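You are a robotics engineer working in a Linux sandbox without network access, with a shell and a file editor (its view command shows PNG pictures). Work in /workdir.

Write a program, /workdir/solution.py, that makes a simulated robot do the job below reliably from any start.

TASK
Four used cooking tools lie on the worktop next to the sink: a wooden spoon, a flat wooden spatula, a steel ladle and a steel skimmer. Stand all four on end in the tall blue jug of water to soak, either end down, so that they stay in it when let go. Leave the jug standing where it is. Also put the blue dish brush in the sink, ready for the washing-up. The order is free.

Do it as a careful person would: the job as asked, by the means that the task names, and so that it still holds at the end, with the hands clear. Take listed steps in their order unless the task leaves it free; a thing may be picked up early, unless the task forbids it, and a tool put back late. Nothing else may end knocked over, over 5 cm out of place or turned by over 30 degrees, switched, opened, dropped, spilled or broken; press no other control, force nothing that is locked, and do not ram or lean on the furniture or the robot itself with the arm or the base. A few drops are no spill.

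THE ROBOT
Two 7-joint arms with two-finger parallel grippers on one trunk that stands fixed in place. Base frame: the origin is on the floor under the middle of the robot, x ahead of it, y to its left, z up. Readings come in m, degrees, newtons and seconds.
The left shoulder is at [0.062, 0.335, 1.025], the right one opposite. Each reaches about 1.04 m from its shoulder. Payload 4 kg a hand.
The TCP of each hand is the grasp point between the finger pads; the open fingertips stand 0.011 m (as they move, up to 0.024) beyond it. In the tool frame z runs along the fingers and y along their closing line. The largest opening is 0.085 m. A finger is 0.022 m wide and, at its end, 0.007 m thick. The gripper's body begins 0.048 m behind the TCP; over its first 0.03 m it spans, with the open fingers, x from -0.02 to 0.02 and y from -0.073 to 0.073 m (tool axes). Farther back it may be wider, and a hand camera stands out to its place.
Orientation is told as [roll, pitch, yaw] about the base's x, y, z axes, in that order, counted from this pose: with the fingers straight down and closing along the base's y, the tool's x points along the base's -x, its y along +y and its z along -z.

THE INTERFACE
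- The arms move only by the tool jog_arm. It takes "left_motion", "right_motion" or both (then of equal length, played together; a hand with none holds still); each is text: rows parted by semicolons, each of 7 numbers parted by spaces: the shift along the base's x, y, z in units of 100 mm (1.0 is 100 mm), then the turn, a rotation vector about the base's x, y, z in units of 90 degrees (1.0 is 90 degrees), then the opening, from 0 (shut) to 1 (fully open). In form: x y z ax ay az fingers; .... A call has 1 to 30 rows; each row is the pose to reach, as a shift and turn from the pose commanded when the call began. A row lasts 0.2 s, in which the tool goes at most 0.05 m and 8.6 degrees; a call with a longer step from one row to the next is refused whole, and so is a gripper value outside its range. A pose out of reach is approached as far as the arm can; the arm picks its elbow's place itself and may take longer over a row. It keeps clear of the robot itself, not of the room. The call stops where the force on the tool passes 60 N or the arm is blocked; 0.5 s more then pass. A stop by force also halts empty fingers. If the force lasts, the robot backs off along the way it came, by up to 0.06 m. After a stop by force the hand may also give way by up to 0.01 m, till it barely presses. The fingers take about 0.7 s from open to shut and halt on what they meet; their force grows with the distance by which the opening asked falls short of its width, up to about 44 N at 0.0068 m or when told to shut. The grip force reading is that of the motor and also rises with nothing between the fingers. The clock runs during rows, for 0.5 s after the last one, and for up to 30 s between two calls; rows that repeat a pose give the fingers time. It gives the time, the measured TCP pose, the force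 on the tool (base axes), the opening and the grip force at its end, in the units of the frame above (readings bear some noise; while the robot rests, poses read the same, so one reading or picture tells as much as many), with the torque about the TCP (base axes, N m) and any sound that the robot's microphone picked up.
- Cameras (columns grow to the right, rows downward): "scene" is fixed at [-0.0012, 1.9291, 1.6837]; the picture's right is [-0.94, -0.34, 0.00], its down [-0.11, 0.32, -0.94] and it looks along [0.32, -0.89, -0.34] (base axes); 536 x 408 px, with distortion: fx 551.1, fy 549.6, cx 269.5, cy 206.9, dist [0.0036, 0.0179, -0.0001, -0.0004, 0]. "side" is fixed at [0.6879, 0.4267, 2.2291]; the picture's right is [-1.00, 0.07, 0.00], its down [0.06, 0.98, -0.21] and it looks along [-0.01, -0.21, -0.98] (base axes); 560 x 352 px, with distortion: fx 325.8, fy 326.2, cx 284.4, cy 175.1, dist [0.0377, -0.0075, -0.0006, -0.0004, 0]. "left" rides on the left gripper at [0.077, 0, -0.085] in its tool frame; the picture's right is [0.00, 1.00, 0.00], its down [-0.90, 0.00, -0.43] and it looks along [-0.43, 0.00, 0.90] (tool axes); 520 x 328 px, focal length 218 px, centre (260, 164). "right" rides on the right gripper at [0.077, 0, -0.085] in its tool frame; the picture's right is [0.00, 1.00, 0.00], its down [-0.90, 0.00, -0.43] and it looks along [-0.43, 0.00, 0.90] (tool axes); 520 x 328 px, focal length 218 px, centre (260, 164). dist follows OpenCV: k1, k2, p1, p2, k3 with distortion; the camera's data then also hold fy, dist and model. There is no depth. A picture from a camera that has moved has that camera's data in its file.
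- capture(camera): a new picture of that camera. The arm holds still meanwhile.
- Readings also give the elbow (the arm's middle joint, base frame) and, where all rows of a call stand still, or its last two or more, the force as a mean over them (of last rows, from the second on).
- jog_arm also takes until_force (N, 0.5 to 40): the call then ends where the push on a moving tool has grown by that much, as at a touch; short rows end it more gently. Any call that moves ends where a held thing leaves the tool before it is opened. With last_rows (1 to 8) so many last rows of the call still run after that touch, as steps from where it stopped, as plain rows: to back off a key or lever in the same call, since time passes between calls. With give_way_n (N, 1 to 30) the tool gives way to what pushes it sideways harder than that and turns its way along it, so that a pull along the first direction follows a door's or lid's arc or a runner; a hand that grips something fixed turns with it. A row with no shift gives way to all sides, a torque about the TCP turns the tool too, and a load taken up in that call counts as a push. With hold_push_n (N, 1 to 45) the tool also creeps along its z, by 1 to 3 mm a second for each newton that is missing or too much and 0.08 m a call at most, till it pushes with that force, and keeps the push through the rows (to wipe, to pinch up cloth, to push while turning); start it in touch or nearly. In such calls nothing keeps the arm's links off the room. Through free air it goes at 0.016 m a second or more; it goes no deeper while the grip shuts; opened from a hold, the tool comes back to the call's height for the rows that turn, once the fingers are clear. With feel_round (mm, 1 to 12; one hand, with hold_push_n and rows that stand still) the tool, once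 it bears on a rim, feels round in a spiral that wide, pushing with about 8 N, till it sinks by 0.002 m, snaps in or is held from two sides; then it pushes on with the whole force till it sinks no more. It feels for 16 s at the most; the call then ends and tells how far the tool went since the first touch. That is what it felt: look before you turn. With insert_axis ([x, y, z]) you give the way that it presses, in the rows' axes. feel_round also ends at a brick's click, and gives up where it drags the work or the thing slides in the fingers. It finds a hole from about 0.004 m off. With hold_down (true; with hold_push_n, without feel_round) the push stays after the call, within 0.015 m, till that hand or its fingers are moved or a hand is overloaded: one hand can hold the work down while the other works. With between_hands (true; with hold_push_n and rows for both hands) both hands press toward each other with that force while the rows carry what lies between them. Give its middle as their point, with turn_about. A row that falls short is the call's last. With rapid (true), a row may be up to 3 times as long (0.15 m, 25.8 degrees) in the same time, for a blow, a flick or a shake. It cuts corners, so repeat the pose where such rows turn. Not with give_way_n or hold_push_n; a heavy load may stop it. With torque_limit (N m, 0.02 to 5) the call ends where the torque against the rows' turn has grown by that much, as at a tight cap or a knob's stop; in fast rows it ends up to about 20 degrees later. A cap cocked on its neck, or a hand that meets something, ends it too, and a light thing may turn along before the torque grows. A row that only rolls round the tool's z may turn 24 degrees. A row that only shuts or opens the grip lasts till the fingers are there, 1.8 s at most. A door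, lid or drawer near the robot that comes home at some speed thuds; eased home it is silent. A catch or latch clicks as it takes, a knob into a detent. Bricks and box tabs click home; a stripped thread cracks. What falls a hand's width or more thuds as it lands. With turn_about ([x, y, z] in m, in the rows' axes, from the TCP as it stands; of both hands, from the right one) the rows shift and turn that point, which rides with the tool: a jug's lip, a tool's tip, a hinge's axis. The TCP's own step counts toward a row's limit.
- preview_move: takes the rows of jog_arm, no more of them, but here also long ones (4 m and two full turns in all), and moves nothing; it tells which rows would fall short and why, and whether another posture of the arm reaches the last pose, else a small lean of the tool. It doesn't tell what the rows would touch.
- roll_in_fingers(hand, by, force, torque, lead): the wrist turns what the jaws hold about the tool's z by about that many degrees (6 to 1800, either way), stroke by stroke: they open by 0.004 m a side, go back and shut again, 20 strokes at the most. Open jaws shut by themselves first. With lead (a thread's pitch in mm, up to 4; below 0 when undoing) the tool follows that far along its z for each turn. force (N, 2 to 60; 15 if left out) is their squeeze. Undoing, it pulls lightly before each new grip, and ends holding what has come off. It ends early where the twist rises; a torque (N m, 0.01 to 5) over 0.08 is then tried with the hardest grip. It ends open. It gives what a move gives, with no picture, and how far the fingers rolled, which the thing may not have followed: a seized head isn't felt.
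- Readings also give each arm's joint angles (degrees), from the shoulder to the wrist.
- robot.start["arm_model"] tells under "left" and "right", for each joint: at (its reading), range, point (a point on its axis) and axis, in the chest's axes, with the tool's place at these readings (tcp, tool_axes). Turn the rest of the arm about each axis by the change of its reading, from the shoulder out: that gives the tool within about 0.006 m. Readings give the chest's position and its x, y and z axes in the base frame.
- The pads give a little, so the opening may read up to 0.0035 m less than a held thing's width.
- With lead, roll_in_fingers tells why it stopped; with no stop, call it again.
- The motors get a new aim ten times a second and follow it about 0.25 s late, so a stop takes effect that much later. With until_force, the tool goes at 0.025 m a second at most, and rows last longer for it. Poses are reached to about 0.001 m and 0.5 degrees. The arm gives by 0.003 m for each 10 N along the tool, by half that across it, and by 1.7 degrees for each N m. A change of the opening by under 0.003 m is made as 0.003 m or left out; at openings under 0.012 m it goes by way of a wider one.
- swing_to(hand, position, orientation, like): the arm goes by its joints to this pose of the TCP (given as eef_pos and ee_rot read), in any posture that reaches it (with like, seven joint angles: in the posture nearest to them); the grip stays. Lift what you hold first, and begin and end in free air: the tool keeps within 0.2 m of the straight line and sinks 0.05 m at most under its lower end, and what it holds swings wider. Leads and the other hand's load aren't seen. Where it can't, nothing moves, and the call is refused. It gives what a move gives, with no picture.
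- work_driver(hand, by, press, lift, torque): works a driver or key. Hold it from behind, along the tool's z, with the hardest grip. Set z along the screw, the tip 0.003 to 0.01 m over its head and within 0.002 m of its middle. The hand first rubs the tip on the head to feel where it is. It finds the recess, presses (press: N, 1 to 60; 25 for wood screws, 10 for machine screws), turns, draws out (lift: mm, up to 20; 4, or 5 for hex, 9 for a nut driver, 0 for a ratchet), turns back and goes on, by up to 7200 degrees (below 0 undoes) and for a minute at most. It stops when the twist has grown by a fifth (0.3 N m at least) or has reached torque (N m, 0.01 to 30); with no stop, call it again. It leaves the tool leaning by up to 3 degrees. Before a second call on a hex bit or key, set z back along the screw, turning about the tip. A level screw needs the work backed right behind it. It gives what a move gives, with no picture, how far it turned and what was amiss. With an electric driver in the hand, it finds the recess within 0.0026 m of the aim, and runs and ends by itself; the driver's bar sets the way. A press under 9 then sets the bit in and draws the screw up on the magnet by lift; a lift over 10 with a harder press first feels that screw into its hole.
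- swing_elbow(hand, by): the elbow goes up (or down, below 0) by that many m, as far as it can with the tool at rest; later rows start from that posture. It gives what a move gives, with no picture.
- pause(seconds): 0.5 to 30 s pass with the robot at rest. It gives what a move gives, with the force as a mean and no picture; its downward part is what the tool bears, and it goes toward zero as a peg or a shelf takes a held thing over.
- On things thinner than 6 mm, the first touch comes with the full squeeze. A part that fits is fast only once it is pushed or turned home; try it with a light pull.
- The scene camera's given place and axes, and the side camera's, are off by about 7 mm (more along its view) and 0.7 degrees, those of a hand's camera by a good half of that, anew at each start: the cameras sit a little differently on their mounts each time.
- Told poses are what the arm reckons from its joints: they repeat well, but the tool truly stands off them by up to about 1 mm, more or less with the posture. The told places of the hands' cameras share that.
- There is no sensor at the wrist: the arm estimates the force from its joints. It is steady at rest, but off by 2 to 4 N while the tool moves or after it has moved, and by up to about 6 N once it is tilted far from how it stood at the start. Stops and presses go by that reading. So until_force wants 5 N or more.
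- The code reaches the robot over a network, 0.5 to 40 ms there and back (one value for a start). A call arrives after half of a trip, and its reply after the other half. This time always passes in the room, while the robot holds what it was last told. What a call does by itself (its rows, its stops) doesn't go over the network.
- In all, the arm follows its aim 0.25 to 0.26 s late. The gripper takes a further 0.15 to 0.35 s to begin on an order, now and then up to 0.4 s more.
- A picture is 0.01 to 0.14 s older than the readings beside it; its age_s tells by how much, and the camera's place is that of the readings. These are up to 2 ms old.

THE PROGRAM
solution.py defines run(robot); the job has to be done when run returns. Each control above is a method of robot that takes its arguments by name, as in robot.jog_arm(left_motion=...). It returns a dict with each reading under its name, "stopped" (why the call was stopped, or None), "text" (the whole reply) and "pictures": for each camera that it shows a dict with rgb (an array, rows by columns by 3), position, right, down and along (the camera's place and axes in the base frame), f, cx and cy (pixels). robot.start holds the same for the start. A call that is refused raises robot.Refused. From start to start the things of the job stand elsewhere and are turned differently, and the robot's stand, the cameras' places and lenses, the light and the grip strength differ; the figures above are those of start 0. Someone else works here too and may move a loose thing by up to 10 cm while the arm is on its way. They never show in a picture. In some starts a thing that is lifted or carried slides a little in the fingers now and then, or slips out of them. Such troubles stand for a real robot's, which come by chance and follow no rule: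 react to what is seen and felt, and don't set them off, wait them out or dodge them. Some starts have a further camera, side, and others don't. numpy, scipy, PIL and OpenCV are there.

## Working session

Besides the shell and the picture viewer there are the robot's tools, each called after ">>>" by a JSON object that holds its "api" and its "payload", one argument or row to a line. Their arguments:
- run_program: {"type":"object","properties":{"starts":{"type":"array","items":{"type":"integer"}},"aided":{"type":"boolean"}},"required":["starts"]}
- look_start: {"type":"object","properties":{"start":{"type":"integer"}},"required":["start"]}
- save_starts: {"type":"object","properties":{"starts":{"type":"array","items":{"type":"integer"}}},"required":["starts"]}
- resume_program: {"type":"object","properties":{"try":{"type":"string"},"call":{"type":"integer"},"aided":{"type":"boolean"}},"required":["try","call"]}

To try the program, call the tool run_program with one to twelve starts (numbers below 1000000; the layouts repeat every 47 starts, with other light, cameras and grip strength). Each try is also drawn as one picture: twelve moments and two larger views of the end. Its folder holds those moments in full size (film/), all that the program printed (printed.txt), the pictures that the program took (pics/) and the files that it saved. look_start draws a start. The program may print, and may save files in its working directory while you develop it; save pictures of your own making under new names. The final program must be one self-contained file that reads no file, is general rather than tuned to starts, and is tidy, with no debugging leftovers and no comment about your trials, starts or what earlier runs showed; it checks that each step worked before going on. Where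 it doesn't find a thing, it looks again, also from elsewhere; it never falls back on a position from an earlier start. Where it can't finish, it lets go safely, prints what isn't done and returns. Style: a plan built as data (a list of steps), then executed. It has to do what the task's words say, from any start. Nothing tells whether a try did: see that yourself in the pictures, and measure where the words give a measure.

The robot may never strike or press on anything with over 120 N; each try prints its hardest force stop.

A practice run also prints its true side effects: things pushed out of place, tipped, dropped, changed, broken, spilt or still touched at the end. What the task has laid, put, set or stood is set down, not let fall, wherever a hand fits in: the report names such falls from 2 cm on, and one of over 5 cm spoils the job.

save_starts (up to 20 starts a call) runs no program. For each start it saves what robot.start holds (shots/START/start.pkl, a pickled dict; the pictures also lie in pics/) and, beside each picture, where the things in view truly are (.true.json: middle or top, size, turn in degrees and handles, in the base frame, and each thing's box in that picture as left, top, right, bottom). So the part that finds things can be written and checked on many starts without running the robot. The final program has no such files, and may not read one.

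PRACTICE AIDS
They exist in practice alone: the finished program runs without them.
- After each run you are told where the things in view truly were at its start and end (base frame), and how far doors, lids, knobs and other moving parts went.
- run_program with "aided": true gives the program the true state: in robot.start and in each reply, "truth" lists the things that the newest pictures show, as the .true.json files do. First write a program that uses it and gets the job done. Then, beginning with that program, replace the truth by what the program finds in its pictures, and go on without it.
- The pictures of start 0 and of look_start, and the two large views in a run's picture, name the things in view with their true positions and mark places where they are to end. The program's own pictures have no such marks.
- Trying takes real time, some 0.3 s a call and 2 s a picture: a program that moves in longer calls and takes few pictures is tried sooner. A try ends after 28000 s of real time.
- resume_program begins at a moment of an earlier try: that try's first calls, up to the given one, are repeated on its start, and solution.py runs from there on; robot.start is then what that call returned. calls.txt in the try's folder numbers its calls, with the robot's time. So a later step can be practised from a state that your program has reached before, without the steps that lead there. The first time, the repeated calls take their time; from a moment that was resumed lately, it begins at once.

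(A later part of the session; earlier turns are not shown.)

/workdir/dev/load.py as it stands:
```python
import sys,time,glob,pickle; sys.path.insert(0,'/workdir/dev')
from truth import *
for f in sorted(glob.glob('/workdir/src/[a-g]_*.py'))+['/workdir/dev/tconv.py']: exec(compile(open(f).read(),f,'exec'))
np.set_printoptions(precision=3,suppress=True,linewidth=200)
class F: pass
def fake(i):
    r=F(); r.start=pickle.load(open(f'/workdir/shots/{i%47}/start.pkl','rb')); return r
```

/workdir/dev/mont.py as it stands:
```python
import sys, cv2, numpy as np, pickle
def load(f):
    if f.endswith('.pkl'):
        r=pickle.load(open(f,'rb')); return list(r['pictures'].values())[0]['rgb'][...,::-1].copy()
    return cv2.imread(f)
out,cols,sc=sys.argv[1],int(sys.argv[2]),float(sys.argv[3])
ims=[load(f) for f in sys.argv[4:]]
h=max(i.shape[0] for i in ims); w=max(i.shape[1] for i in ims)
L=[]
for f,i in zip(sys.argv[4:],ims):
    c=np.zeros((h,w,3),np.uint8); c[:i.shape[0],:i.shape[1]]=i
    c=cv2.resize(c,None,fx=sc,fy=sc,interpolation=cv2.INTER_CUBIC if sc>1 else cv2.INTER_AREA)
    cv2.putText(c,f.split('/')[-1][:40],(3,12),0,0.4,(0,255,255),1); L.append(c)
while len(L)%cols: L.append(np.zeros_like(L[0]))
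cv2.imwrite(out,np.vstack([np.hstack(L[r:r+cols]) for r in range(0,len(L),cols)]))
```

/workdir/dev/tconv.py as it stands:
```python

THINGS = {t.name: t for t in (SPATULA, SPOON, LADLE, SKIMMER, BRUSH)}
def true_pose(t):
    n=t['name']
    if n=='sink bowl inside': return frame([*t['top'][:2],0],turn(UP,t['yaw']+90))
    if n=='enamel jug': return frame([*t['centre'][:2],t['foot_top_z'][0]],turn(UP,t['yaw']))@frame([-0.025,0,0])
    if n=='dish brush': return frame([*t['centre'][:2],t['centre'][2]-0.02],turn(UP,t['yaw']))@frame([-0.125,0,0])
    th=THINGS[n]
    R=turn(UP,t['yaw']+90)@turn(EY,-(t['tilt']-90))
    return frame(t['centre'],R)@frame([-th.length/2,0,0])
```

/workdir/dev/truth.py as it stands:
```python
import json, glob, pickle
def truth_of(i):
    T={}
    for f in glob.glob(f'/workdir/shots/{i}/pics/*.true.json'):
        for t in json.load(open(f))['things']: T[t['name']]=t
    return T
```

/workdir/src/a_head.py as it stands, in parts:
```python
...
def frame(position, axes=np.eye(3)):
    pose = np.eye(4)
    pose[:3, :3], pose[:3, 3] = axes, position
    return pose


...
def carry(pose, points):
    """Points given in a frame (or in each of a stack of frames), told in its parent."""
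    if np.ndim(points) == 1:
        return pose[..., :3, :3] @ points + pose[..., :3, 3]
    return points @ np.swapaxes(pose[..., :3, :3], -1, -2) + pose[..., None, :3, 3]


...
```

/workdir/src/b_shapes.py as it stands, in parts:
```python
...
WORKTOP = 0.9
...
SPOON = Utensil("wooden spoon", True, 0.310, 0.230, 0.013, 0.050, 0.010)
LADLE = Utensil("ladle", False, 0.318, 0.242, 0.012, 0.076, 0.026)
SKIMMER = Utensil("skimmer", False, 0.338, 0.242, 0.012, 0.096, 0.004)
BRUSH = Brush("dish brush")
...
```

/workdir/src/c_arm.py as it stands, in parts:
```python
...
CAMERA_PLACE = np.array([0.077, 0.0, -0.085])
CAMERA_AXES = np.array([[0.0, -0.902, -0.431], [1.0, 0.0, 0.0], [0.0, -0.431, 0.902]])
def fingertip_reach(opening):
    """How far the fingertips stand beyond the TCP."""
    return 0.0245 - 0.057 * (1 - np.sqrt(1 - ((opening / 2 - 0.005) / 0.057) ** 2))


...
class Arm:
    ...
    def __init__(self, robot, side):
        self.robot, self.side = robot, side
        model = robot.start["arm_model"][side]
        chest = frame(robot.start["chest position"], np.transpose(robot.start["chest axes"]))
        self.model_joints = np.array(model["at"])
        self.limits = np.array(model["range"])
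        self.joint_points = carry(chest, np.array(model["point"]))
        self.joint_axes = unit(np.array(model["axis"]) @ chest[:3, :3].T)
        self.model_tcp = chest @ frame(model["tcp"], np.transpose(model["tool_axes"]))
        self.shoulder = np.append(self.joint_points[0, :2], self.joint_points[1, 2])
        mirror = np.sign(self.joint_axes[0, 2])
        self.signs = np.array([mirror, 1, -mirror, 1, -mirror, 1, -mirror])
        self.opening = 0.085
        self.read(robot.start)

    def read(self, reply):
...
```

>>> {"api": "run_program", "payload": {
  "starts": [0,1,3,4,5,7,9,11,13,17,22,24],
  "aided": true
}}

```text
start 0: the program ran to its end; ended at 29 s after 13 calls; force stops 0; side effects: none; picture: runs/010_start0/film.png
truly, at the start (base frame, m): wooden spoon middle [0.667, 0.228, 0.904], turned 0.0 degrees; enamel jug middle [1.03, -0.081, 0.995], turned 43.0 degrees; wooden spatula middle [0.557, 0.173, 0.904], turned 0.0 degrees; ladle middle [0.675, -0.149, 0.913], turned 158.0 degrees; skimmer middle [0.577, -0.108, 0.902], turned 0.0 degrees; dish brush middle [0.838, 0.209, 0.92], turned -104.0 degrees; sink bowl inside top [0.767, 0.64, 0.73], turned -90.0 degrees
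truly, at the end (base frame, m): wooden spoon middle [0.667, 0.228, 0.904], turned 0.0 degrees; enamel jug middle [1.03, -0.081, 0.995], turned 43.0 degrees; wooden spatula middle [0.557, 0.173, 0.904], turned 0.0 degrees; ladle middle [0.675, -0.149, 0.913], turned 158.0 degrees; skimmer middle [0.577, -0.108, 0.902], turned 0.0 degrees; dish brush middle [0.838, 0.209, 0.92], turned -104.0 degrees; sink bowl inside top [0.767, 0.64, 0.73], turned -90.0 degrees; sponge middle [1.0, 0.25, 0.916]

start 1: the program ran to its end; ended at 29 s after 13 calls; force stops 0; side effects: none; picture: runs/010_start1/film.png
truly, at the start (base frame, m): wooden spoon middle [0.667, 0.028, 0.904], turned 0.0 degrees; enamel jug middle [0.981, -0.296, 0.995], turned 57.0 degrees; wooden spatula middle [0.557, -0.027, 0.904], turned 0.0 degrees; ladle middle [0.675, -0.349, 0.913], turned 158.0 degrees; skimmer middle [0.577, -0.308, 0.902], turned 0.0 degrees; dish brush middle [0.882, -0.035, 0.92], turned -176.0 degrees; sink bowl inside top [0.767, 0.44, 0.73], turned -90.0 degrees
truly, at the end (base frame, m): wooden spoon middle [0.667, 0.028, 0.904], turned 0.0 degrees; enamel jug middle [0.981, -0.296, 0.995], turned 57.0 degrees; wooden spatula middle [0.557, -0.027, 0.904], turned 0.0 degrees; ladle middle [0.675, -0.349, 0.913], turned 158.0 degrees; skimmer middle [0.577, -0.308, 0.902], turned 0.0 degrees; dish brush middle [0.882, -0.035, 0.92], turned -176.0 degrees; sink bowl inside top [0.767, 0.44, 0.73], turned -90.0 degrees; sponge middle [1.0, 0.05, 0.916]

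start 3: the program ran to its end; ended at 30 s after 15 calls; force stops 0; side effects: none; picture: runs/010_start3/film.png
truly, at the start (base frame, m): wooden spoon middle [0.667, -0.022, 0.904], turned 0.0 degrees; enamel jug middle [0.905, -0.354, 0.995], turned 161.0 degrees; wooden spatula middle [0.557, -0.077, 0.904], turned 0.0 degrees; ladle middle [0.675, -0.399, 0.913], turned 158.0 degrees; skimmer middle [0.577, -0.358, 0.902], turned 0.0 degrees; dish brush middle [0.857, -0.106, 0.92], turned -173.0 degrees; sink bowl inside top [0.767, 0.39, 0.73], turned -90.0 degrees
truly, at the end (base frame, m): wooden spoon middle [0.667, -0.022, 0.904], turned 0.0 degrees; enamel jug middle [0.905, -0.354, 0.995], turned 161.0 degrees; wooden spatula middle [0.557, -0.077, 0.904], turned 0.0 degrees; ladle middle [0.675, -0.399, 0.913], turned 158.0 degrees; skimmer middle [0.577, -0.358, 0.902], turned 0.0 degrees; dish brush middle [0.857, -0.106, 0.92], turned -173.0 degrees; sink bowl inside top [0.767, 0.39, 0.73], turned -90.0 degrees; sponge middle [1.0, 0.0, 0.916]

start 4: the program ran to its end; ended at 29 s after 13 calls; force stops 0; side effects: none; picture: runs/010_start4/film.png
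truly, at the start (base frame, m): wooden spoon middle [0.717, 0.028, 0.904], turned 0.0 degrees; enamel jug middle [0.988, -0.096, 0.995], turned -76.0 degrees; wooden spatula middle [0.607, -0.027, 0.904], turned 0.0 degrees; ladle middle [0.725, -0.349, 0.913], turned 158.0 degrees; skimmer middle [0.627, -0.308, 0.902], turned 0.0 degrees; dish brush middle [0.861, 0.038, 0.92], turned 87.0 degrees; sink bowl inside top [0.817, 0.44, 0.73], turned -90.0 degrees
truly, at the end (base frame, m): wooden spoon middle [0.717, 0.028, 0.904], turned 0.0 degrees; enamel jug middle [0.988, -0.096, 0.995], turned -76.0 degrees; wooden spatula middle [0.607, -0.027, 0.904], turned 0.0 degrees; ladle middle [0.725, -0.349, 0.913], turned 158.0 degrees; skimmer middle [0.627, -0.308, 0.902], turned 0.0 degrees; dish brush middle [0.861, 0.038, 0.92], turned 87.0 degrees; sink bowl inside top [0.817, 0.44, 0.73], turned -90.0 degrees; sponge middle [1.05, 0.05, 0.916]

start 5: the program ran to its end; ended at 27 s after 13 calls; force stops 0; side effects: none; picture: runs/010_start5/film.png
truly, at the start (base frame, m): wooden spoon middle [0.452, 0.491, 0.904], turned 45.0 degrees; enamel jug middle [0.798, 0.659, 0.995], turned 132.0 degrees; wooden spatula middle [0.413, 0.375, 0.904], turned 45.0 degrees; ladle middle [0.724, 0.231, 0.913], turned -157.0 degrees; skimmer middle [0.626, 0.19, 0.902], turned 45.0 degrees; dish brush middle [0.532, 0.581, 0.92], turned -38.0 degrees; sink bowl inside top [0.231, 0.853, 0.73], turned -45.0 degrees
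truly, at the end (base frame, m): wooden spoon middle [0.452, 0.491, 0.904], turned 45.0 degrees; enamel jug middle [0.798, 0.659, 0.995], turned 132.0 degrees; wooden spatula middle [0.413, 0.375, 0.904], turned 45.0 degrees; ladle middle [0.724, 0.231, 0.913], turned -157.0 degrees; skimmer middle [0.626, 0.19, 0.902], turned 45.0 degrees; dish brush middle [0.532, 0.581, 0.92], turned -38.0 degrees; sink bowl inside top [0.231, 0.853, 0.73], turned -45.0 degrees; sponge middle [0.672, 0.742, 0.916]

start 7: the program ran to its end; ended at 27 s after 13 calls; force stops 0; side effects: none; picture: runs/010_start7/film.png
truly, at the start (base frame, m): wooden spoon middle [0.488, 0.527, 0.904], turned 45.0 degrees; enamel jug middle [0.852, 0.518, 0.995], turned -70.0 degrees; wooden spatula middle [0.449, 0.41, 0.904], turned 45.0 degrees; ladle middle [0.759, 0.266, 0.913], turned -157.0 degrees; skimmer middle [0.661, 0.225, 0.902], turned 45.0 degrees; dish brush middle [0.74, 0.643, 0.92], turned 54.0 degrees; sink bowl inside top [0.267, 0.889, 0.73], turned -45.0 degrees
truly, at the end (base frame, m): wooden spoon middle [0.488, 0.527, 0.904], turned 45.0 degrees; enamel jug middle [0.852, 0.518, 0.995], turned -70.0 degrees; wooden spatula middle [0.449, 0.41, 0.904], turned 45.0 degrees; ladle middle [0.759, 0.266, 0.913], turned -157.0 degrees; skimmer middle [0.661, 0.225, 0.902], turned 45.0 degrees; dish brush middle [0.74, 0.643, 0.92], turned 54.0 degrees; sink bowl inside top [0.267, 0.889, 0.73], turned -45.0 degrees; sponge middle [0.707, 0.778, 0.916]

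start 9: the program ran to its end; ended at 29 s after 13 calls; force stops 0; side effects: none; picture: runs/010_start9/film.png
truly, at the start (base frame, m): wooden spoon middle [0.527, -0.488, 0.904], turned -45.0 degrees; enamel jug middle [0.515, -0.882, 0.995], turned 79.0 degrees; wooden spatula middle [0.41, -0.449, 0.904], turned -45.0 degrees; ladle middle [0.266, -0.759, 0.913], turned 113.0 degrees; skimmer middle [0.225, -0.661, 0.902], turned -45.0 degrees; dish brush middle [0.636, -0.617, 0.92], turned -122.0 degrees; sink bowl inside top [0.889, -0.267, 0.73], turned -135.0 degrees
truly, at the end (base frame, m): wooden spoon middle [0.527, -0.488, 0.904], turned -45.0 degrees; enamel jug middle [0.515, -0.882, 0.995], turned 79.0 degrees; wooden spatula middle [0.41, -0.449, 0.904], turned -45.0 degrees; ladle middle [0.266, -0.759, 0.913], turned 113.0 degrees; skimmer middle [0.225, -0.661, 0.902], turned -45.0 degrees; dish brush middle [0.636, -0.617, 0.92], turned -122.0 degrees; sink bowl inside top [0.889, -0.267, 0.73], turned -135.0 degrees; sponge middle [0.778, -0.707, 0.916]

start 11: the program ran to its end; ended at 30 s after 15 calls; force stops 0; side effects: none; picture: runs/010_start11/film.png
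truly, at the start (base frame, m): wooden spoon middle [0.562, -0.381, 0.904], turned -45.0 degrees; enamel jug middle [0.657, -0.777, 0.995], turned 129.0 degrees; wooden spatula middle [0.445, -0.342, 0.904], turned -45.0 degrees; ladle middle [0.302, -0.653, 0.913], turned 113.0 degrees; skimmer middle [0.261, -0.555, 0.902], turned -45.0 degrees; dish brush middle [0.632, -0.582, 0.92], turned -118.0 degrees; sink bowl inside top [0.924, -0.16, 0.73], turned -135.0 degrees
truly, at the end (base frame, m): wooden spoon middle [0.562, -0.381, 0.904], turned -45.0 degrees; enamel jug middle [0.657, -0.777, 0.995], turned 129.0 degrees; wooden spatula middle [0.445, -0.342, 0.904], turned -45.0 degrees; ladle middle [0.302, -0.653, 0.913], turned 113.0 degrees; skimmer middle [0.261, -0.555, 0.902], turned -45.0 degrees; dish brush middle [0.632, -0.582, 0.92], turned -118.0 degrees; sink bowl inside top [0.924, -0.16, 0.73], turned -135.0 degrees; sponge middle [0.813, -0.601, 0.916]

start 13: the program ran to its end; ended at 30 s after 15 calls; force stops 0; side effects: none; picture: runs/010_start13/film.png
truly, at the start (base frame, m): wooden spoon middle [0.667, 0.028, 0.904], turned 0.0 degrees; enamel jug middle [0.86, -0.445, 0.995], turned -70.0 degrees; wooden spatula middle [0.557, -0.027, 0.904], turned 0.0 degrees; ladle middle [0.675, -0.349, 0.913], turned 158.0 degrees; skimmer middle [0.577, -0.308, 0.902], turned 0.0 degrees; dish brush middle [0.786, 0.013, 0.92], turned -78.0 degrees; sink bowl inside top [0.767, 0.44, 0.73], turned -90.0 degrees
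truly, at the end (base frame, m): wooden spoon middle [0.667, 0.028, 0.904], turned 0.0 degrees; enamel jug middle [0.86, -0.445, 0.995], turned -70.0 degrees; wooden spatula middle [0.557, -0.027, 0.904], turned 0.0 degrees; ladle middle [0.675, -0.349, 0.913], turned 158.0 degrees; skimmer middle [0.577, -0.308, 0.902], turned 0.0 degrees; dish brush middle [0.786, 0.013, 0.92], turned -78.0 degrees; sink bowl inside top [0.767, 0.44, 0.73], turned -90.0 degrees; sponge middle [1.0, 0.05, 0.916]

start 17: the program ran to its end; ended at 36 s after 16 calls; force stops 0; side effects: none; picture: runs/010_start17/film.png
truly, at the start (base frame, m): wooden spoon middle [0.667, -0.022, 0.904], turned 0.0 degrees; enamel jug middle [0.918, -0.128, 0.995], turned -10.0 degrees; wooden spatula middle [0.557, -0.077, 0.904], turned 0.0 degrees; ladle middle [0.675, -0.399, 0.913], turned 158.0 degrees; skimmer middle [0.577, -0.358, 0.902], turned 0.0 degrees; dish brush middle [0.951, 0.081, 0.92], turned 176.0 degrees; sink bowl inside top [0.767, 0.39, 0.73], turned -90.0 degrees
truly, at the end (base frame, m): wooden spoon middle [0.667, -0.022, 0.904], turned 0.0 degrees; enamel jug middle [0.918, -0.128, 0.995], turned -10.0 degrees; wooden spatula middle [0.557, -0.077, 0.904], turned 0.0 degrees; ladle middle [0.675, -0.399, 0.913], turned 158.0 degrees; skimmer middle [0.577, -0.358, 0.902], turned 0.0 degrees; dish brush middle [0.951, 0.081, 0.92], turned 176.0 degrees; sink bowl inside top [0.767, 0.39, 0.73], turned -90.0 degrees; sponge middle [1.0, 0.0, 0.916]
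   refused [ 175.3   -7.8  138.1   56.3 -174.1 -117.4  -34.2] [ 87.6903 -17.8977  69.0641  79.8839 -87.009  -37.4362 -17.1375]
   posture off [ 122.1    3.5  138.1   79.4 -148.8  -10.9   19.2] [ 87.6903 -17.8977  69.0641  79.8839 -87.009  -37.4362 -17.1375]

start 22: the program ran to its end; ended at 27 s after 13 calls; force stops 0; side effects: none; picture: runs/010_start22/film.png
truly, at the start (base frame, m): wooden spoon middle [0.667, 0.028, 0.904], turned 0.0 degrees; enamel jug middle [0.935, -0.391, 0.995], turned 74.0 degrees; wooden spatula middle [0.557, -0.027, 0.904], turned 0.0 degrees; ladle middle [0.675, -0.349, 0.913], turned 158.0 degrees; skimmer middle [0.577, -0.308, 0.902], turned 0.0 degrees; dish brush middle [0.955, -0.165, 0.92], turned -74.0 degrees; sink bowl inside top [0.767, 0.44, 0.73], turned -90.0 degrees
truly, at the end (base frame, m): wooden spoon middle [0.667, 0.028, 0.904], turned 0.0 degrees; enamel jug middle [0.935, -0.391, 0.995], turned 74.0 degrees; wooden spatula middle [0.557, -0.027, 0.904], turned 0.0 degrees; ladle middle [0.675, -0.349, 0.913], turned 158.0 degrees; skimmer middle [0.577, -0.308, 0.902], turned 0.0 degrees; dish brush middle [0.955, -0.165, 0.92], turned -74.0 degrees; sink bowl inside top [0.767, 0.44, 0.73], turned -90.0 degrees; sponge middle [1.0, 0.05, 0.916]

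start 24: the program ran to its end; ended at 29 s after 13 calls; force stops 0; side effects: none; picture: runs/010_start24/film.png
truly, at the start (base frame, m): wooden spoon middle [0.667, -0.022, 0.904], turned 0.0 degrees; enamel jug middle [0.863, -0.401, 0.995], turned -71.0 degrees; wooden spatula middle [0.557, -0.077, 0.904], turned 0.0 degrees; ladle middle [0.675, -0.399, 0.913], turned 158.0 degrees; skimmer middle [0.577, -0.358, 0.902], turned 0.0 degrees; dish brush middle [0.871, -0.044, 0.92], turned 109.0 degrees; sink bowl inside top [0.767, 0.39, 0.73], turned -90.0 degrees
truly, at the end (base frame, m): wooden spoon middle [0.667, -0.022, 0.904], turned 0.0 degrees; enamel jug middle [0.863, -0.401, 0.995], turned -71.0 degrees; wooden spatula middle [0.557, -0.077, 0.904], turned 0.0 degrees; ladle middle [0.675, -0.399, 0.913], turned 158.0 degrees; skimmer middle [0.577, -0.358, 0.902], turned 0.0 degrees; dish brush middle [0.871, -0.044, 0.92], turned 109.0 degrees; sink bowl inside top [0.767, 0.39, 0.73], turned -90.0 degrees; sponge middle [1.0, 0.0, 0.916]
```

```bash
cd /workdir; python3 dev/mont.py /tmp/m.png 5 0.76 runs/010_start{0,5,9,13,22,24}/cap_00[1-5]*.pkl
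```

```text
(no output)
```

View /tmp/m.png

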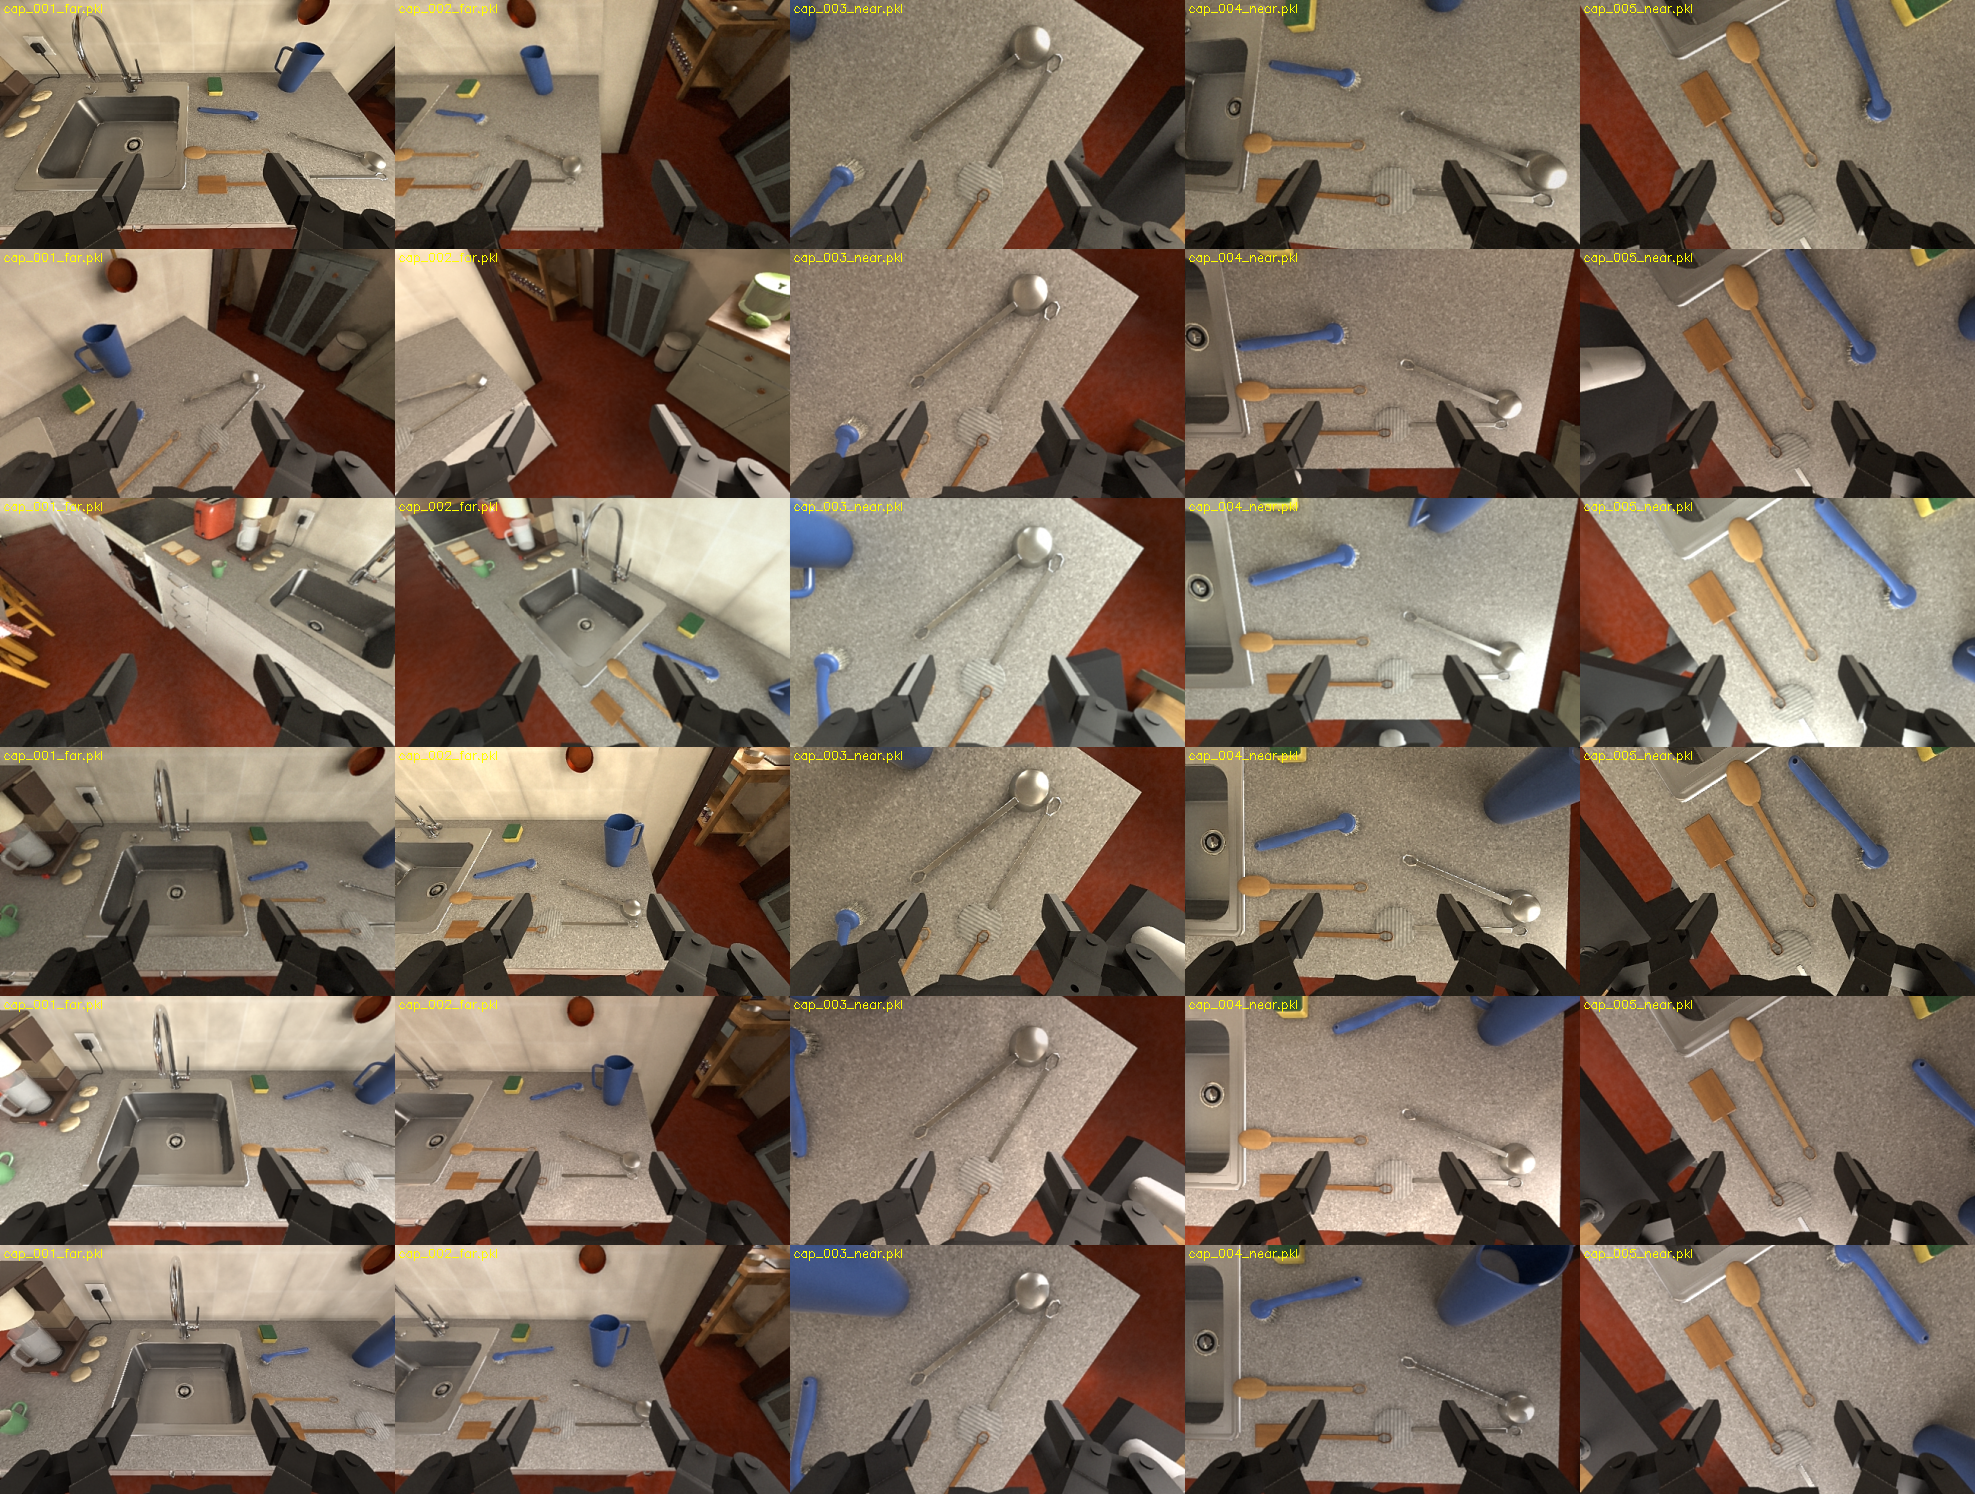

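```bash
cd /workdir; cat > src/f_view.py <<'E'


# ---------------------------------------------------------------- pictures

def ramp(values, low, high):
    return np.clip((values - low) / (high - low), 0, 1)


class View:
    """One picture. Its layers are brightness and warmth (both logarithmic) and the likeness to a material."""

    def __init__(self, picture, arm=None):
        self.arm = arm
        axes = np.transpose([picture["right"], picture["down"], picture["along"]])
        self.told = frame(picture["position"], Rotation.from_matrix(axes).as_matrix())
        self.focus = np.array([picture["f"], picture.get("fy", picture["f"])])
        self.centre = np.array([picture["cx"], picture["cy"]]) - 0.5
        self.distortion = picture.get("dist", (0.0, 0.0))[:2]
        rgb = picture["rgb"].astype(np.float32)
        self.light = np.log(rgb.mean(-1) + 10)
        red, green, blue = np.moveaxis(np.log(rgb + 10), -1, 0)
        self.hidden = np.zeros(red.shape, bool) if arm is None else self.finger_shadow(arm.width)
        plain = ~self.hidden & (np.abs(red - green - 0.05) < 0.2) & (np.abs(red - blue - 0.1) < 0.4) & (self.light > 4.2)
        self.warmth, self.redness = (tint - (np.median(tint[plain]) if plain.any() else 0) for tint in (red - blue, red - green))
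        self.cache = {}

    @property
    def pose(self):
        return self.told if self.arm is None else self.told @ self.arm.mount

    def finger_shadow(self, width):
        """The pixels that the hand's own fingers cover."""
        mask = np.zeros(self.light.shape, np.uint8)
        tip, half = fingertip_reach(width), width / 2
        sections = [(0.0125, half - 0.002, half + 0.010, tip + 0.003), (0.0135, half - 0.002, half + 0.016, tip - 0.036),
                    (0.021, half - 0.008, half + 0.030, tip - 0.046), (0.022, 0.0 + half / 2, 0.068 + half / 6, -0.06),
                    (0.034, -0.01, 0.075, -0.066)]
        for side, pair in itertools.product((1, -1), zip(sections, sections[1:])):
            corners = np.array([[x, side * y, z] for depth, *ys, z in pair for x in (depth, -depth) for y in ys])
            local = (corners - CAMERA_PLACE) @ CAMERA_AXES
            pixels = local[:, :2] / local[:, 2:] * self.focus + self.centre
            cv2.fillConvexPoly(mask, cv2.convexHull(pixels.astype(np.int32)), 1)
        return mask > 0

    def likeness(self, material):
        warmth, redness = (cv2.GaussianBlur(tint, (0, 0), 0.6) for tint in (self.warmth, self.redness))
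        if material == "wood":
            return ramp(warmth, 0.1, 0.3) * ramp(redness - 0.6 * warmth, 0.1, 0.0) * ramp(redness - 0.15 * warmth, -0.05, 0.0)
        if material == "blue":
            return ramp(-warmth, 0.15, 0.4)
        if material == "green":
            return ramp(-redness, 0.1, 0.25) * ramp(warmth - redness, 0.0, 0.1)
        return ramp(np.abs(warmth), 0.4, 0.2)

    def layers(self, material, blur):
        if (material, blur) not in self.cache:
            stack = cv2.GaussianBlur(np.dstack([self.light, self.warmth, self.likeness(material)]), (0, 0), 0.5 * blur)
            stack[self.hidden] = np.nan
            self.cache[material, blur] = stack
        return self.cache[material, blur]

    def pixels(self, points):
        local = (points - self.pose[:3, 3]) @ self.pose[:3, :3]
        slopes = local[..., :2] / np.maximum(local[..., 2:], 1e-3)
        if any(self.distortion):
            square = np.minimum((slopes ** 2).sum(-1, keepdims=True), 1.5)
            slopes = slopes * (1 + self.distortion[0] * square + self.distortion[1] * square ** 2)
        return np.clip(slopes * self.focus + self.centre, -99, 9999)

    def rays(self, pixels):
        return np.c_[(pixels - self.centre) / self.focus, np.ones(len(pixels))] @ self.pose[:3, :3].T

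    def on_level(self, pixels, height):
        rays = self.rays(pixels)
        return self.pose[:3, 3] + rays * (height - self.pose[2, 3]) / np.minimum(rays[:, 2:], -1e-3)

    def pixel_size(self, point):
        return np.linalg.norm(point - self.pose[:3, 3]) / self.focus[0]

    def sample(self, points, material, blur=1):
        """The three layers at these points; nan where they are not in the picture."""
        pixels = self.pixels(points).astype(np.float32).reshape(len(points), -1, 2)
        values = cv2.remap(self.layers(material, blur), pixels, None, cv2.INTER_LINEAR, borderValue=(np.nan,) * 3)
        return values.reshape(points.shape)
E
python3 - <<'E'
import re
s=open('/workdir/src/c_arm.py').read()
s=s.replace("        self.opening = 0.085\n","        self.opening = 0.085\n        self.mount = np.eye(4)\n")
open('/workdir/src/c_arm.py','w').write(s)
E
cat >> dev/load.py <<'E'
class FArm:
    def __init__(s,side): s.side=side; s.mount=np.eye(4); s.width=0.085
def load_views(pattern,arms=None):
    arms=arms or {s:FArm(s) for s in ('left','right')}; out=[]
    for f in sorted(glob.glob(pattern)):
        r=pickle.load(open(f,'rb')); (cam,pic),=r['pictures'].items()
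        arm=arms.get(cam)
        if arm: arm.pose,arm.width=r['poses'][cam]
        v=View(pic,arm); v.rgb=pic['rgb']; v.truth=r.get('truth'); v.tag=r['tag']; v.file=f; v.cam=cam
        if arm: v.tcp,v.width=r['poses'][cam]
        out.append(v)
    return out
def grid(ims,cols,out='/tmp/m.png',sc=1):
    h=max(i.shape[0] for i in ims); w=max(i.shape[1] for i in ims); L=[]
    for i in ims:
        if i.ndim==2: i=np.dstack([i]*3)
        c=np.zeros((h,w,3),np.uint8); c[:i.shape[0],:i.shape[1]]=np.nan_to_num(i).clip(0,255); L.append(c)
    while len(L)%cols: L.append(np.zeros_like(L[0]))
    m=np.vstack([np.hstack(L[r:r+cols]) for r in range(0,len(L),cols)])[...,::-1]
    cv2.imwrite(out,cv2.resize(m,None,fx=sc,fy=sc,interpolation=cv2.INTER_AREA if sc<1 else cv2.INTER_CUBIC))
E
cat > /tmp/t.py <<'E'
exec(open('/workdir/dev/load.py').read())
vs=load_views('runs/010_start13/cap_005*')+load_views('runs/010_start5/cap_00[24]*')+load_views('runs/009_start9/cap_0[03][23]*')[:2]+load_views('runs/009_start9/cap_062*')
ims=[]
for v in vs:
    im=v.rgb.copy(); e=v.hidden&~cv2.erode(v.hidden.astype(np.uint8),np.ones((3,3))).astype(bool); im[e]=(0,255,0); ims.append(im)
    ims.append(np.dstack([v.likeness('wood'),v.likeness('green')+0.3*v.likeness('grey'),v.likeness('blue')])*255)
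grid(ims,4,sc=0.95)
E
python3 /tmp/t.py
```

```text
(no output)
```

View /tmp/m.png

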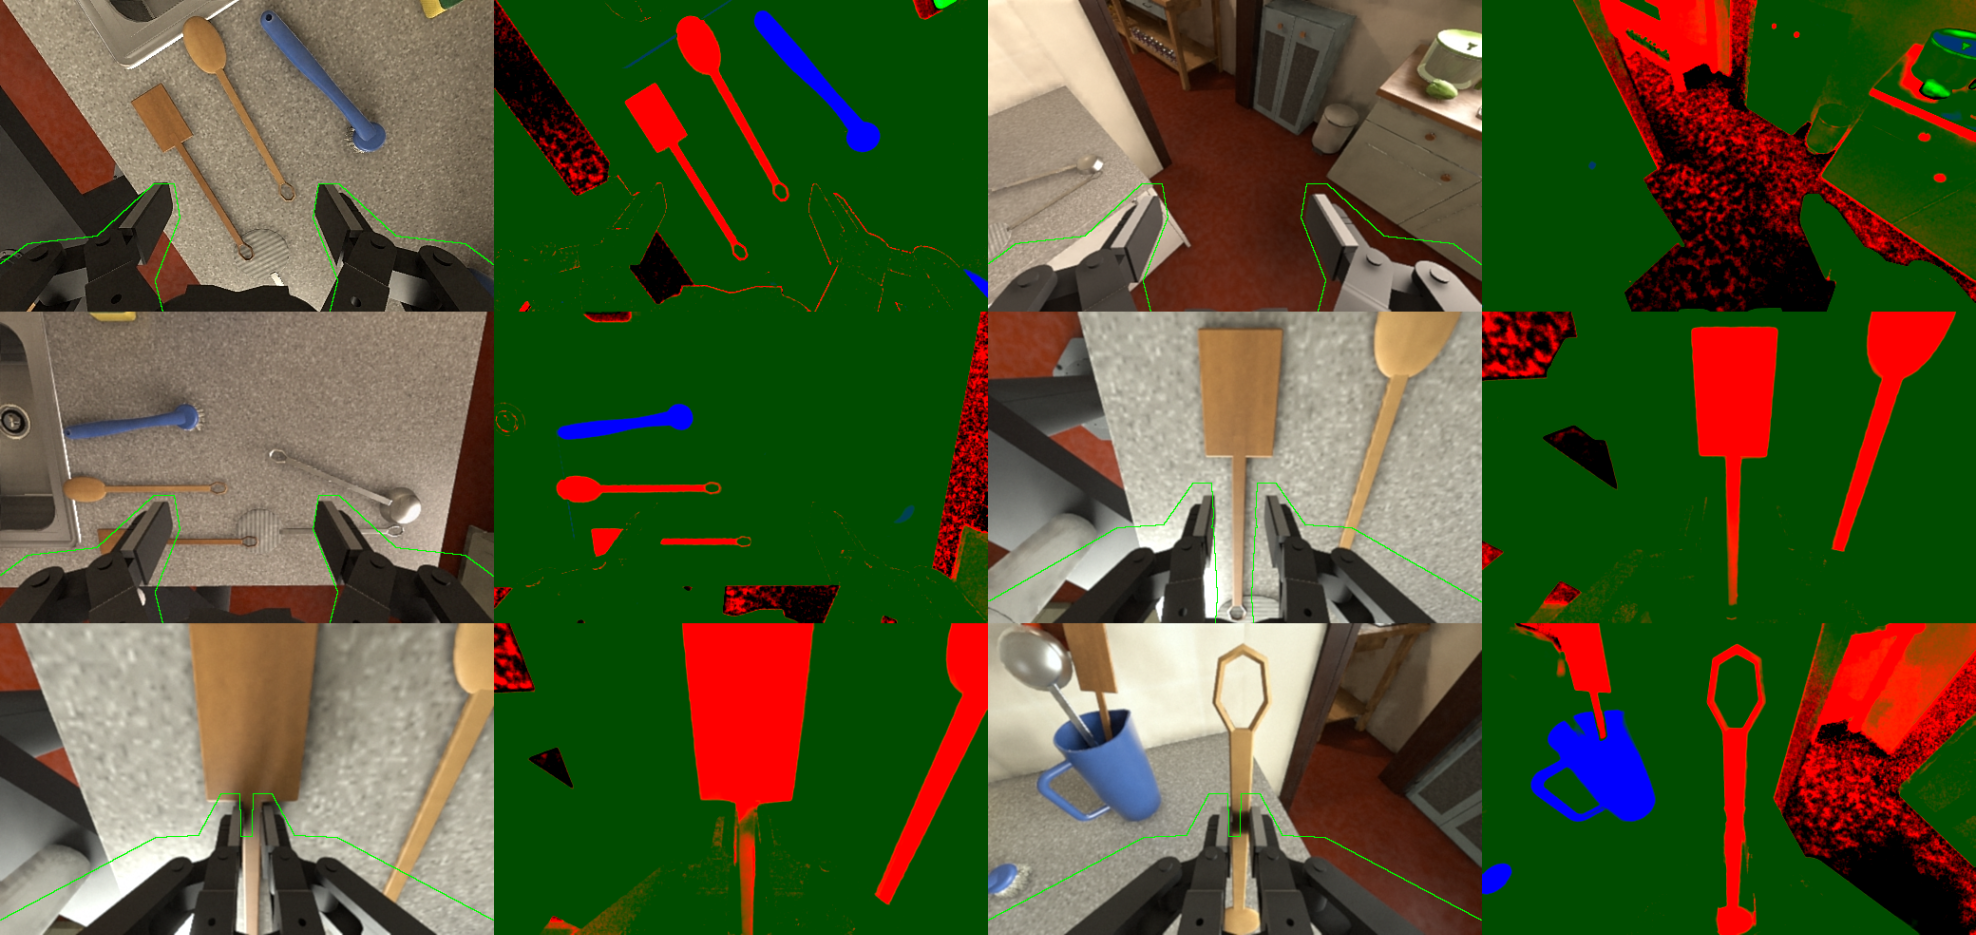

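```bash
cd /workdir; python3 - <<'E'
s=open('/workdir/src/f_view.py').read()
old=s[s.index("        sections = [(0.0125"):s.index("        for side, pair in")]
new='''        sections = [(0.012, half - 0.002, half + 0.010, tip + 0.003), (0.013, half - 0.002, half + 0.015, tip - 0.036),
                    (0.019, half - 0.008, half + 0.025, tip - 0.048), (0.02, half / 2, 0.05 + half / 2, -0.058),
                    (0.02, half / 2, 0.05 + half / 2, -0.066), (0.042, -0.01, 0.06, -0.07)]
'''
s=s.replace(old,new)
s=s.replace("ramp(redness - 0.6 * warmth, 0.1, 0.0) * ramp(redness - 0.15 * warmth, -0.05, 0.0)","ramp(redness - 0.5 * warmth, 0.12, 0.04)")
s+='''

def level_grid(shape, cell):
    """Points of a level grid round the origin; its rows run along x."""
    x, y = np.meshgrid(*((np.arange(n) - (n - 1) / 2) * cell for n in shape), indexing="ij")
    return np.stack([x, y, 0 * x], -1)


def speck_pairs(a, b, spots):
    """Pixels of two views that show the same specks of the worktop, near these spots."""
    cell, reach, pairs = 0.0012, 16, []
    for spot in spots:
        small, large = (view.sample(spot + level_grid((n, n), cell), "grey") for view, n in ((a, 40), (b, 40 + 2 * reach)))
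        if np.isnan(small).any() or np.isnan(large).any() or small[..., 2].min() < 0.5:
            continue
        small, large = (np.clip(p[..., 0] - cv2.GaussianBlur(p[..., 0], (0, 0), 4), -0.06, 0.06) for p in (small, large))
        fit = cv2.matchTemplate(large, small, cv2.TM_CCOEFF_NORMED)
        i, j = np.unravel_index(fit.argmax(), fit.shape)
        if fit[i, j] > 0.4 and 0 < i < 2 * reach and 0 < j < 2 * reach:
            peaks = [k + (p[2] - p[0]) / (4 * p[1] - 2 * p[0] - 2 * p[2]) for k, p in ((i, fit[i - 1:i + 2, j]), (j, fit[i, j - 1:j + 2]))]
            pairs.append([a.pixels(spot), b.pixels(spot + np.append(np.subtract(peaks, reach) * cell, 0))])
    return np.reshape(pairs, (-1, 2, 2))


def calibrate(arm, matches):
    """Find how the hand's camera sits on its mount, so that its views agree about the worktop."""
    def misfit(error):
        arm.mount = frame(error[:3] * 0.004, Rotation.from_rotvec(error[3:] * 0.007).as_matrix())
        gaps = [(a.on_level(pairs[:, 0], WORKTOP) - b.on_level(pairs[:, 1], WORKTOP)).ravel() / 0.0005 for a, b, pairs in matches]
        return np.concatenate([error, *gaps])

    misfit(optimize.least_squares(misfit, np.zeros(6), loss="soft_l1").x)
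'''
open('/workdir/src/f_view.py','w').write(s)
E
cat > /tmp/t.py <<'E'
exec(open('/workdir/dev/load.py').read())
for st in (0,1,3,4,5,7,9,11,13,17,22,24):
    vs=load_views(f'runs/010_start{st}/cap_*'); near=[v for v in vs if v.tag=='near']; arm=near[0].arm
    K=true_pose(vs[0].truth['sink bowl inside'])
    spots=carry(K,np.array([[x,y,WORKTOP] for x in np.arange(-0.25,0.3,0.05) for y in np.arange(-0.95,-0.3,0.05)]))
    t0=time.time(); own=[v for v in vs if v.arm is arm]
    M=[(a,b,speck_pairs(a,b,spots)) for a,b in itertools.combinations(own,2)]
    calibrate(arm,M); res=np.concatenate([np.linalg.norm(a.on_level(p[:,0],WORKTOP)-b.on_level(p[:,1],WORKTOP),axis=1) for a,b,p in M])
    m=arm.mount.copy(); calibrate(arm,[x for x in M if x[0].tag=='near'])
    print(st,[len(p) for _,_,p in M],'mm',m[:3,3]*1000,'deg',np.degrees(Rotation.from_matrix(m[:3,:3]).as_rotvec()),'near only',(arm.mount-m)[:3,3]*1000,'res',np.percentile(res,[50,90,100])*1000,'%.1fs'%(time.time()-t0))
E
python3 /tmp/t.py
```

```text
0 [28, 56, 24, 34, 11, 23] mm [ 0.565 -2.829  3.992] deg [-0.127  0.048 -0.038] near only [0.24  0.041 0.665] res [0.38  0.994 4.339] 0.5s
1 [38, 58, 21, 39, 17, 21] mm [-0.718  1.898 -2.421] deg [0.736 0.515 0.137] near only [ 4.078 -0.032 -1.231] res [ 0.449  1.09  21.35 ] 0.5s
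3 [31, 58, 21, 30, 14, 22] mm [  0.332   2.392 -13.036] deg [0.034 0.218 0.044] near only [-1.514 -1.468 -4.107] res [ 0.348  0.879 22.276] 0.5s
4 [41, 61, 22, 37, 15, 23] mm [-0.257  2.279  5.155] deg [-0.245  0.531  0.116] near only [11.493  5.883 10.592] res [ 0.578  1.73  14.487] 0.5s
5 [34, 48, 17, 34, 16, 25] mm [ 1.587 -0.815 -4.365] deg [-0.336  0.218  0.011] near only [3.207 1.35  1.162] res [ 0.261  1.604 21.992] 0.5s
7 [34, 43, 12, 30, 11, 22] mm [5.282 1.669 6.198] deg [-0.148 -0.143  0.108] near only [ 1.529 -0.512 -1.541] res [ 0.288  1.899 20.799] 0.5s
9 [1, 0, 4, 30, 12, 19] mm [-2.345 -1.989 -3.713] deg [ 0.058 -0.257  0.003] near only [ 3.866 -0.195 -1.179] res [ 0.353  1.577 12.814] 0.5s
11 [0, 9, 10, 29, 11, 17] mm [ 1.638  2.08  -2.901] deg [ 0.428 -0.094  0.155] near only [ 1.674  0.202 -0.023] res [ 0.246  1.239 21.689] 0.5s
13 [37, 48, 17, 36, 15, 22] mm [ 3.812  4.297 -1.084] deg [-0.262 -0.627 -0.187] near only [ 1.11  -0.955 -3.266] res [0.365 0.749 6.772] 0.5s
17 [34, 60, 21, 36, 15, 23] mm [-2.157 -3.649 -2.056] deg [ 0.012 -0.362  0.294] near only [2.434 0.975 0.294] res [ 0.344  1.159 20.007] 0.6s
22 [39, 61, 24, 37, 16, 26] mm [-2.183 -2.094 -8.949] deg [ 0.225  0.117 -0.247] near only [-0.041 -1.391 -3.136] res [ 0.237  0.837 23.897] 0.5s
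24 [30, 44, 23, 28, 16, 25] mm [-1.594 -1.444 -1.847] deg [-0.171  0.365 -0.589] near only [ 2.274  0.509 -0.732] res [ 0.256  1.164 21.284] 0.6s
```

```bash
cd /workdir; cat > /tmp/t.py <<'E'
exec(open('/workdir/dev/load.py').read())
def flat(v,pose,shape,cell,z=None):
    g=level_grid(shape,cell)
    if z is not None: g[...,2]=z(g[...,0])
    p=v.pixels(carry(pose,g.reshape(-1,3))).astype(np.float32).reshape(*shape,2)
    return cv2.remap(v.rgb,p,None,cv2.INTER_CUBIC).transpose(1,0,2).copy()
def ticks(im,cell,step=0.02):
    h,w=im.shape[:2]
    for k in range(-40,41):
        x=int(round((w-1)/2+k*step/cell)); y=int(round((h-1)/2+k*step/cell))
        if 0<=x<w: im[:(10 if k%5==0 else 4),x]=(255,0,0); im[h//2-1:h//2+2,x]=(255,0,0)
        if 0<=y<h: im[y,:(10 if k%5==0 else 4)]=(255,0,0); im[y,w//2-1:w//2+2]=(255,0,0)
    return im
ims=[]
for st in (0,13):
    vs=load_views(f'runs/010_start{st}/cap_*'); near=[v for v in vs if v.tag=='near']; arm=near[0].arm; T=vs[0].truth
    K=true_pose(T['sink bowl inside'])
    spots=carry(K,np.array([[x,y,WORKTOP] for x in np.arange(-0.25,0.3,0.05) for y in np.arange(-0.95,-0.3,0.05)]))
    for a in {v.arm for v in vs if v.arm}:
        own=[v for v in vs if v.arm is a]; calibrate(a,[(a,b,speck_pairs(a,b,spots)) for a,b in itertools.combinations(own,2)])
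    for th,v in ((SPOON,near[2]),(SKIMMER,near[0]),(LADLE,near[0]),(BRUSH,near[2])):
        P=true_pose(T[th.name])@frame([th.length/2,0,0])
        ims.append(ticks(flat(v,P,(760,220),0.0005,(lambda x:np.interp(x+0.125,BRUSH.STATIONS,BRUSH.HEIGHTS)) if th is BRUSH else None),0.0005))
grid([ims[i] for i in (0,4,1,5,2,6,3,7)],2)
vs=load_views('runs/010_start0/cap_001*')+load_views('runs/010_start24/cap_001*')
grid([ticks(flat(v,true_pose(v.truth['sink bowl inside'])@frame([0,0,0.9]),(760,760),0.001),0.001) for v in vs],2,'/tmp/m2.png')
E
python3 /tmp/t.py
```

```text
(no output)
```

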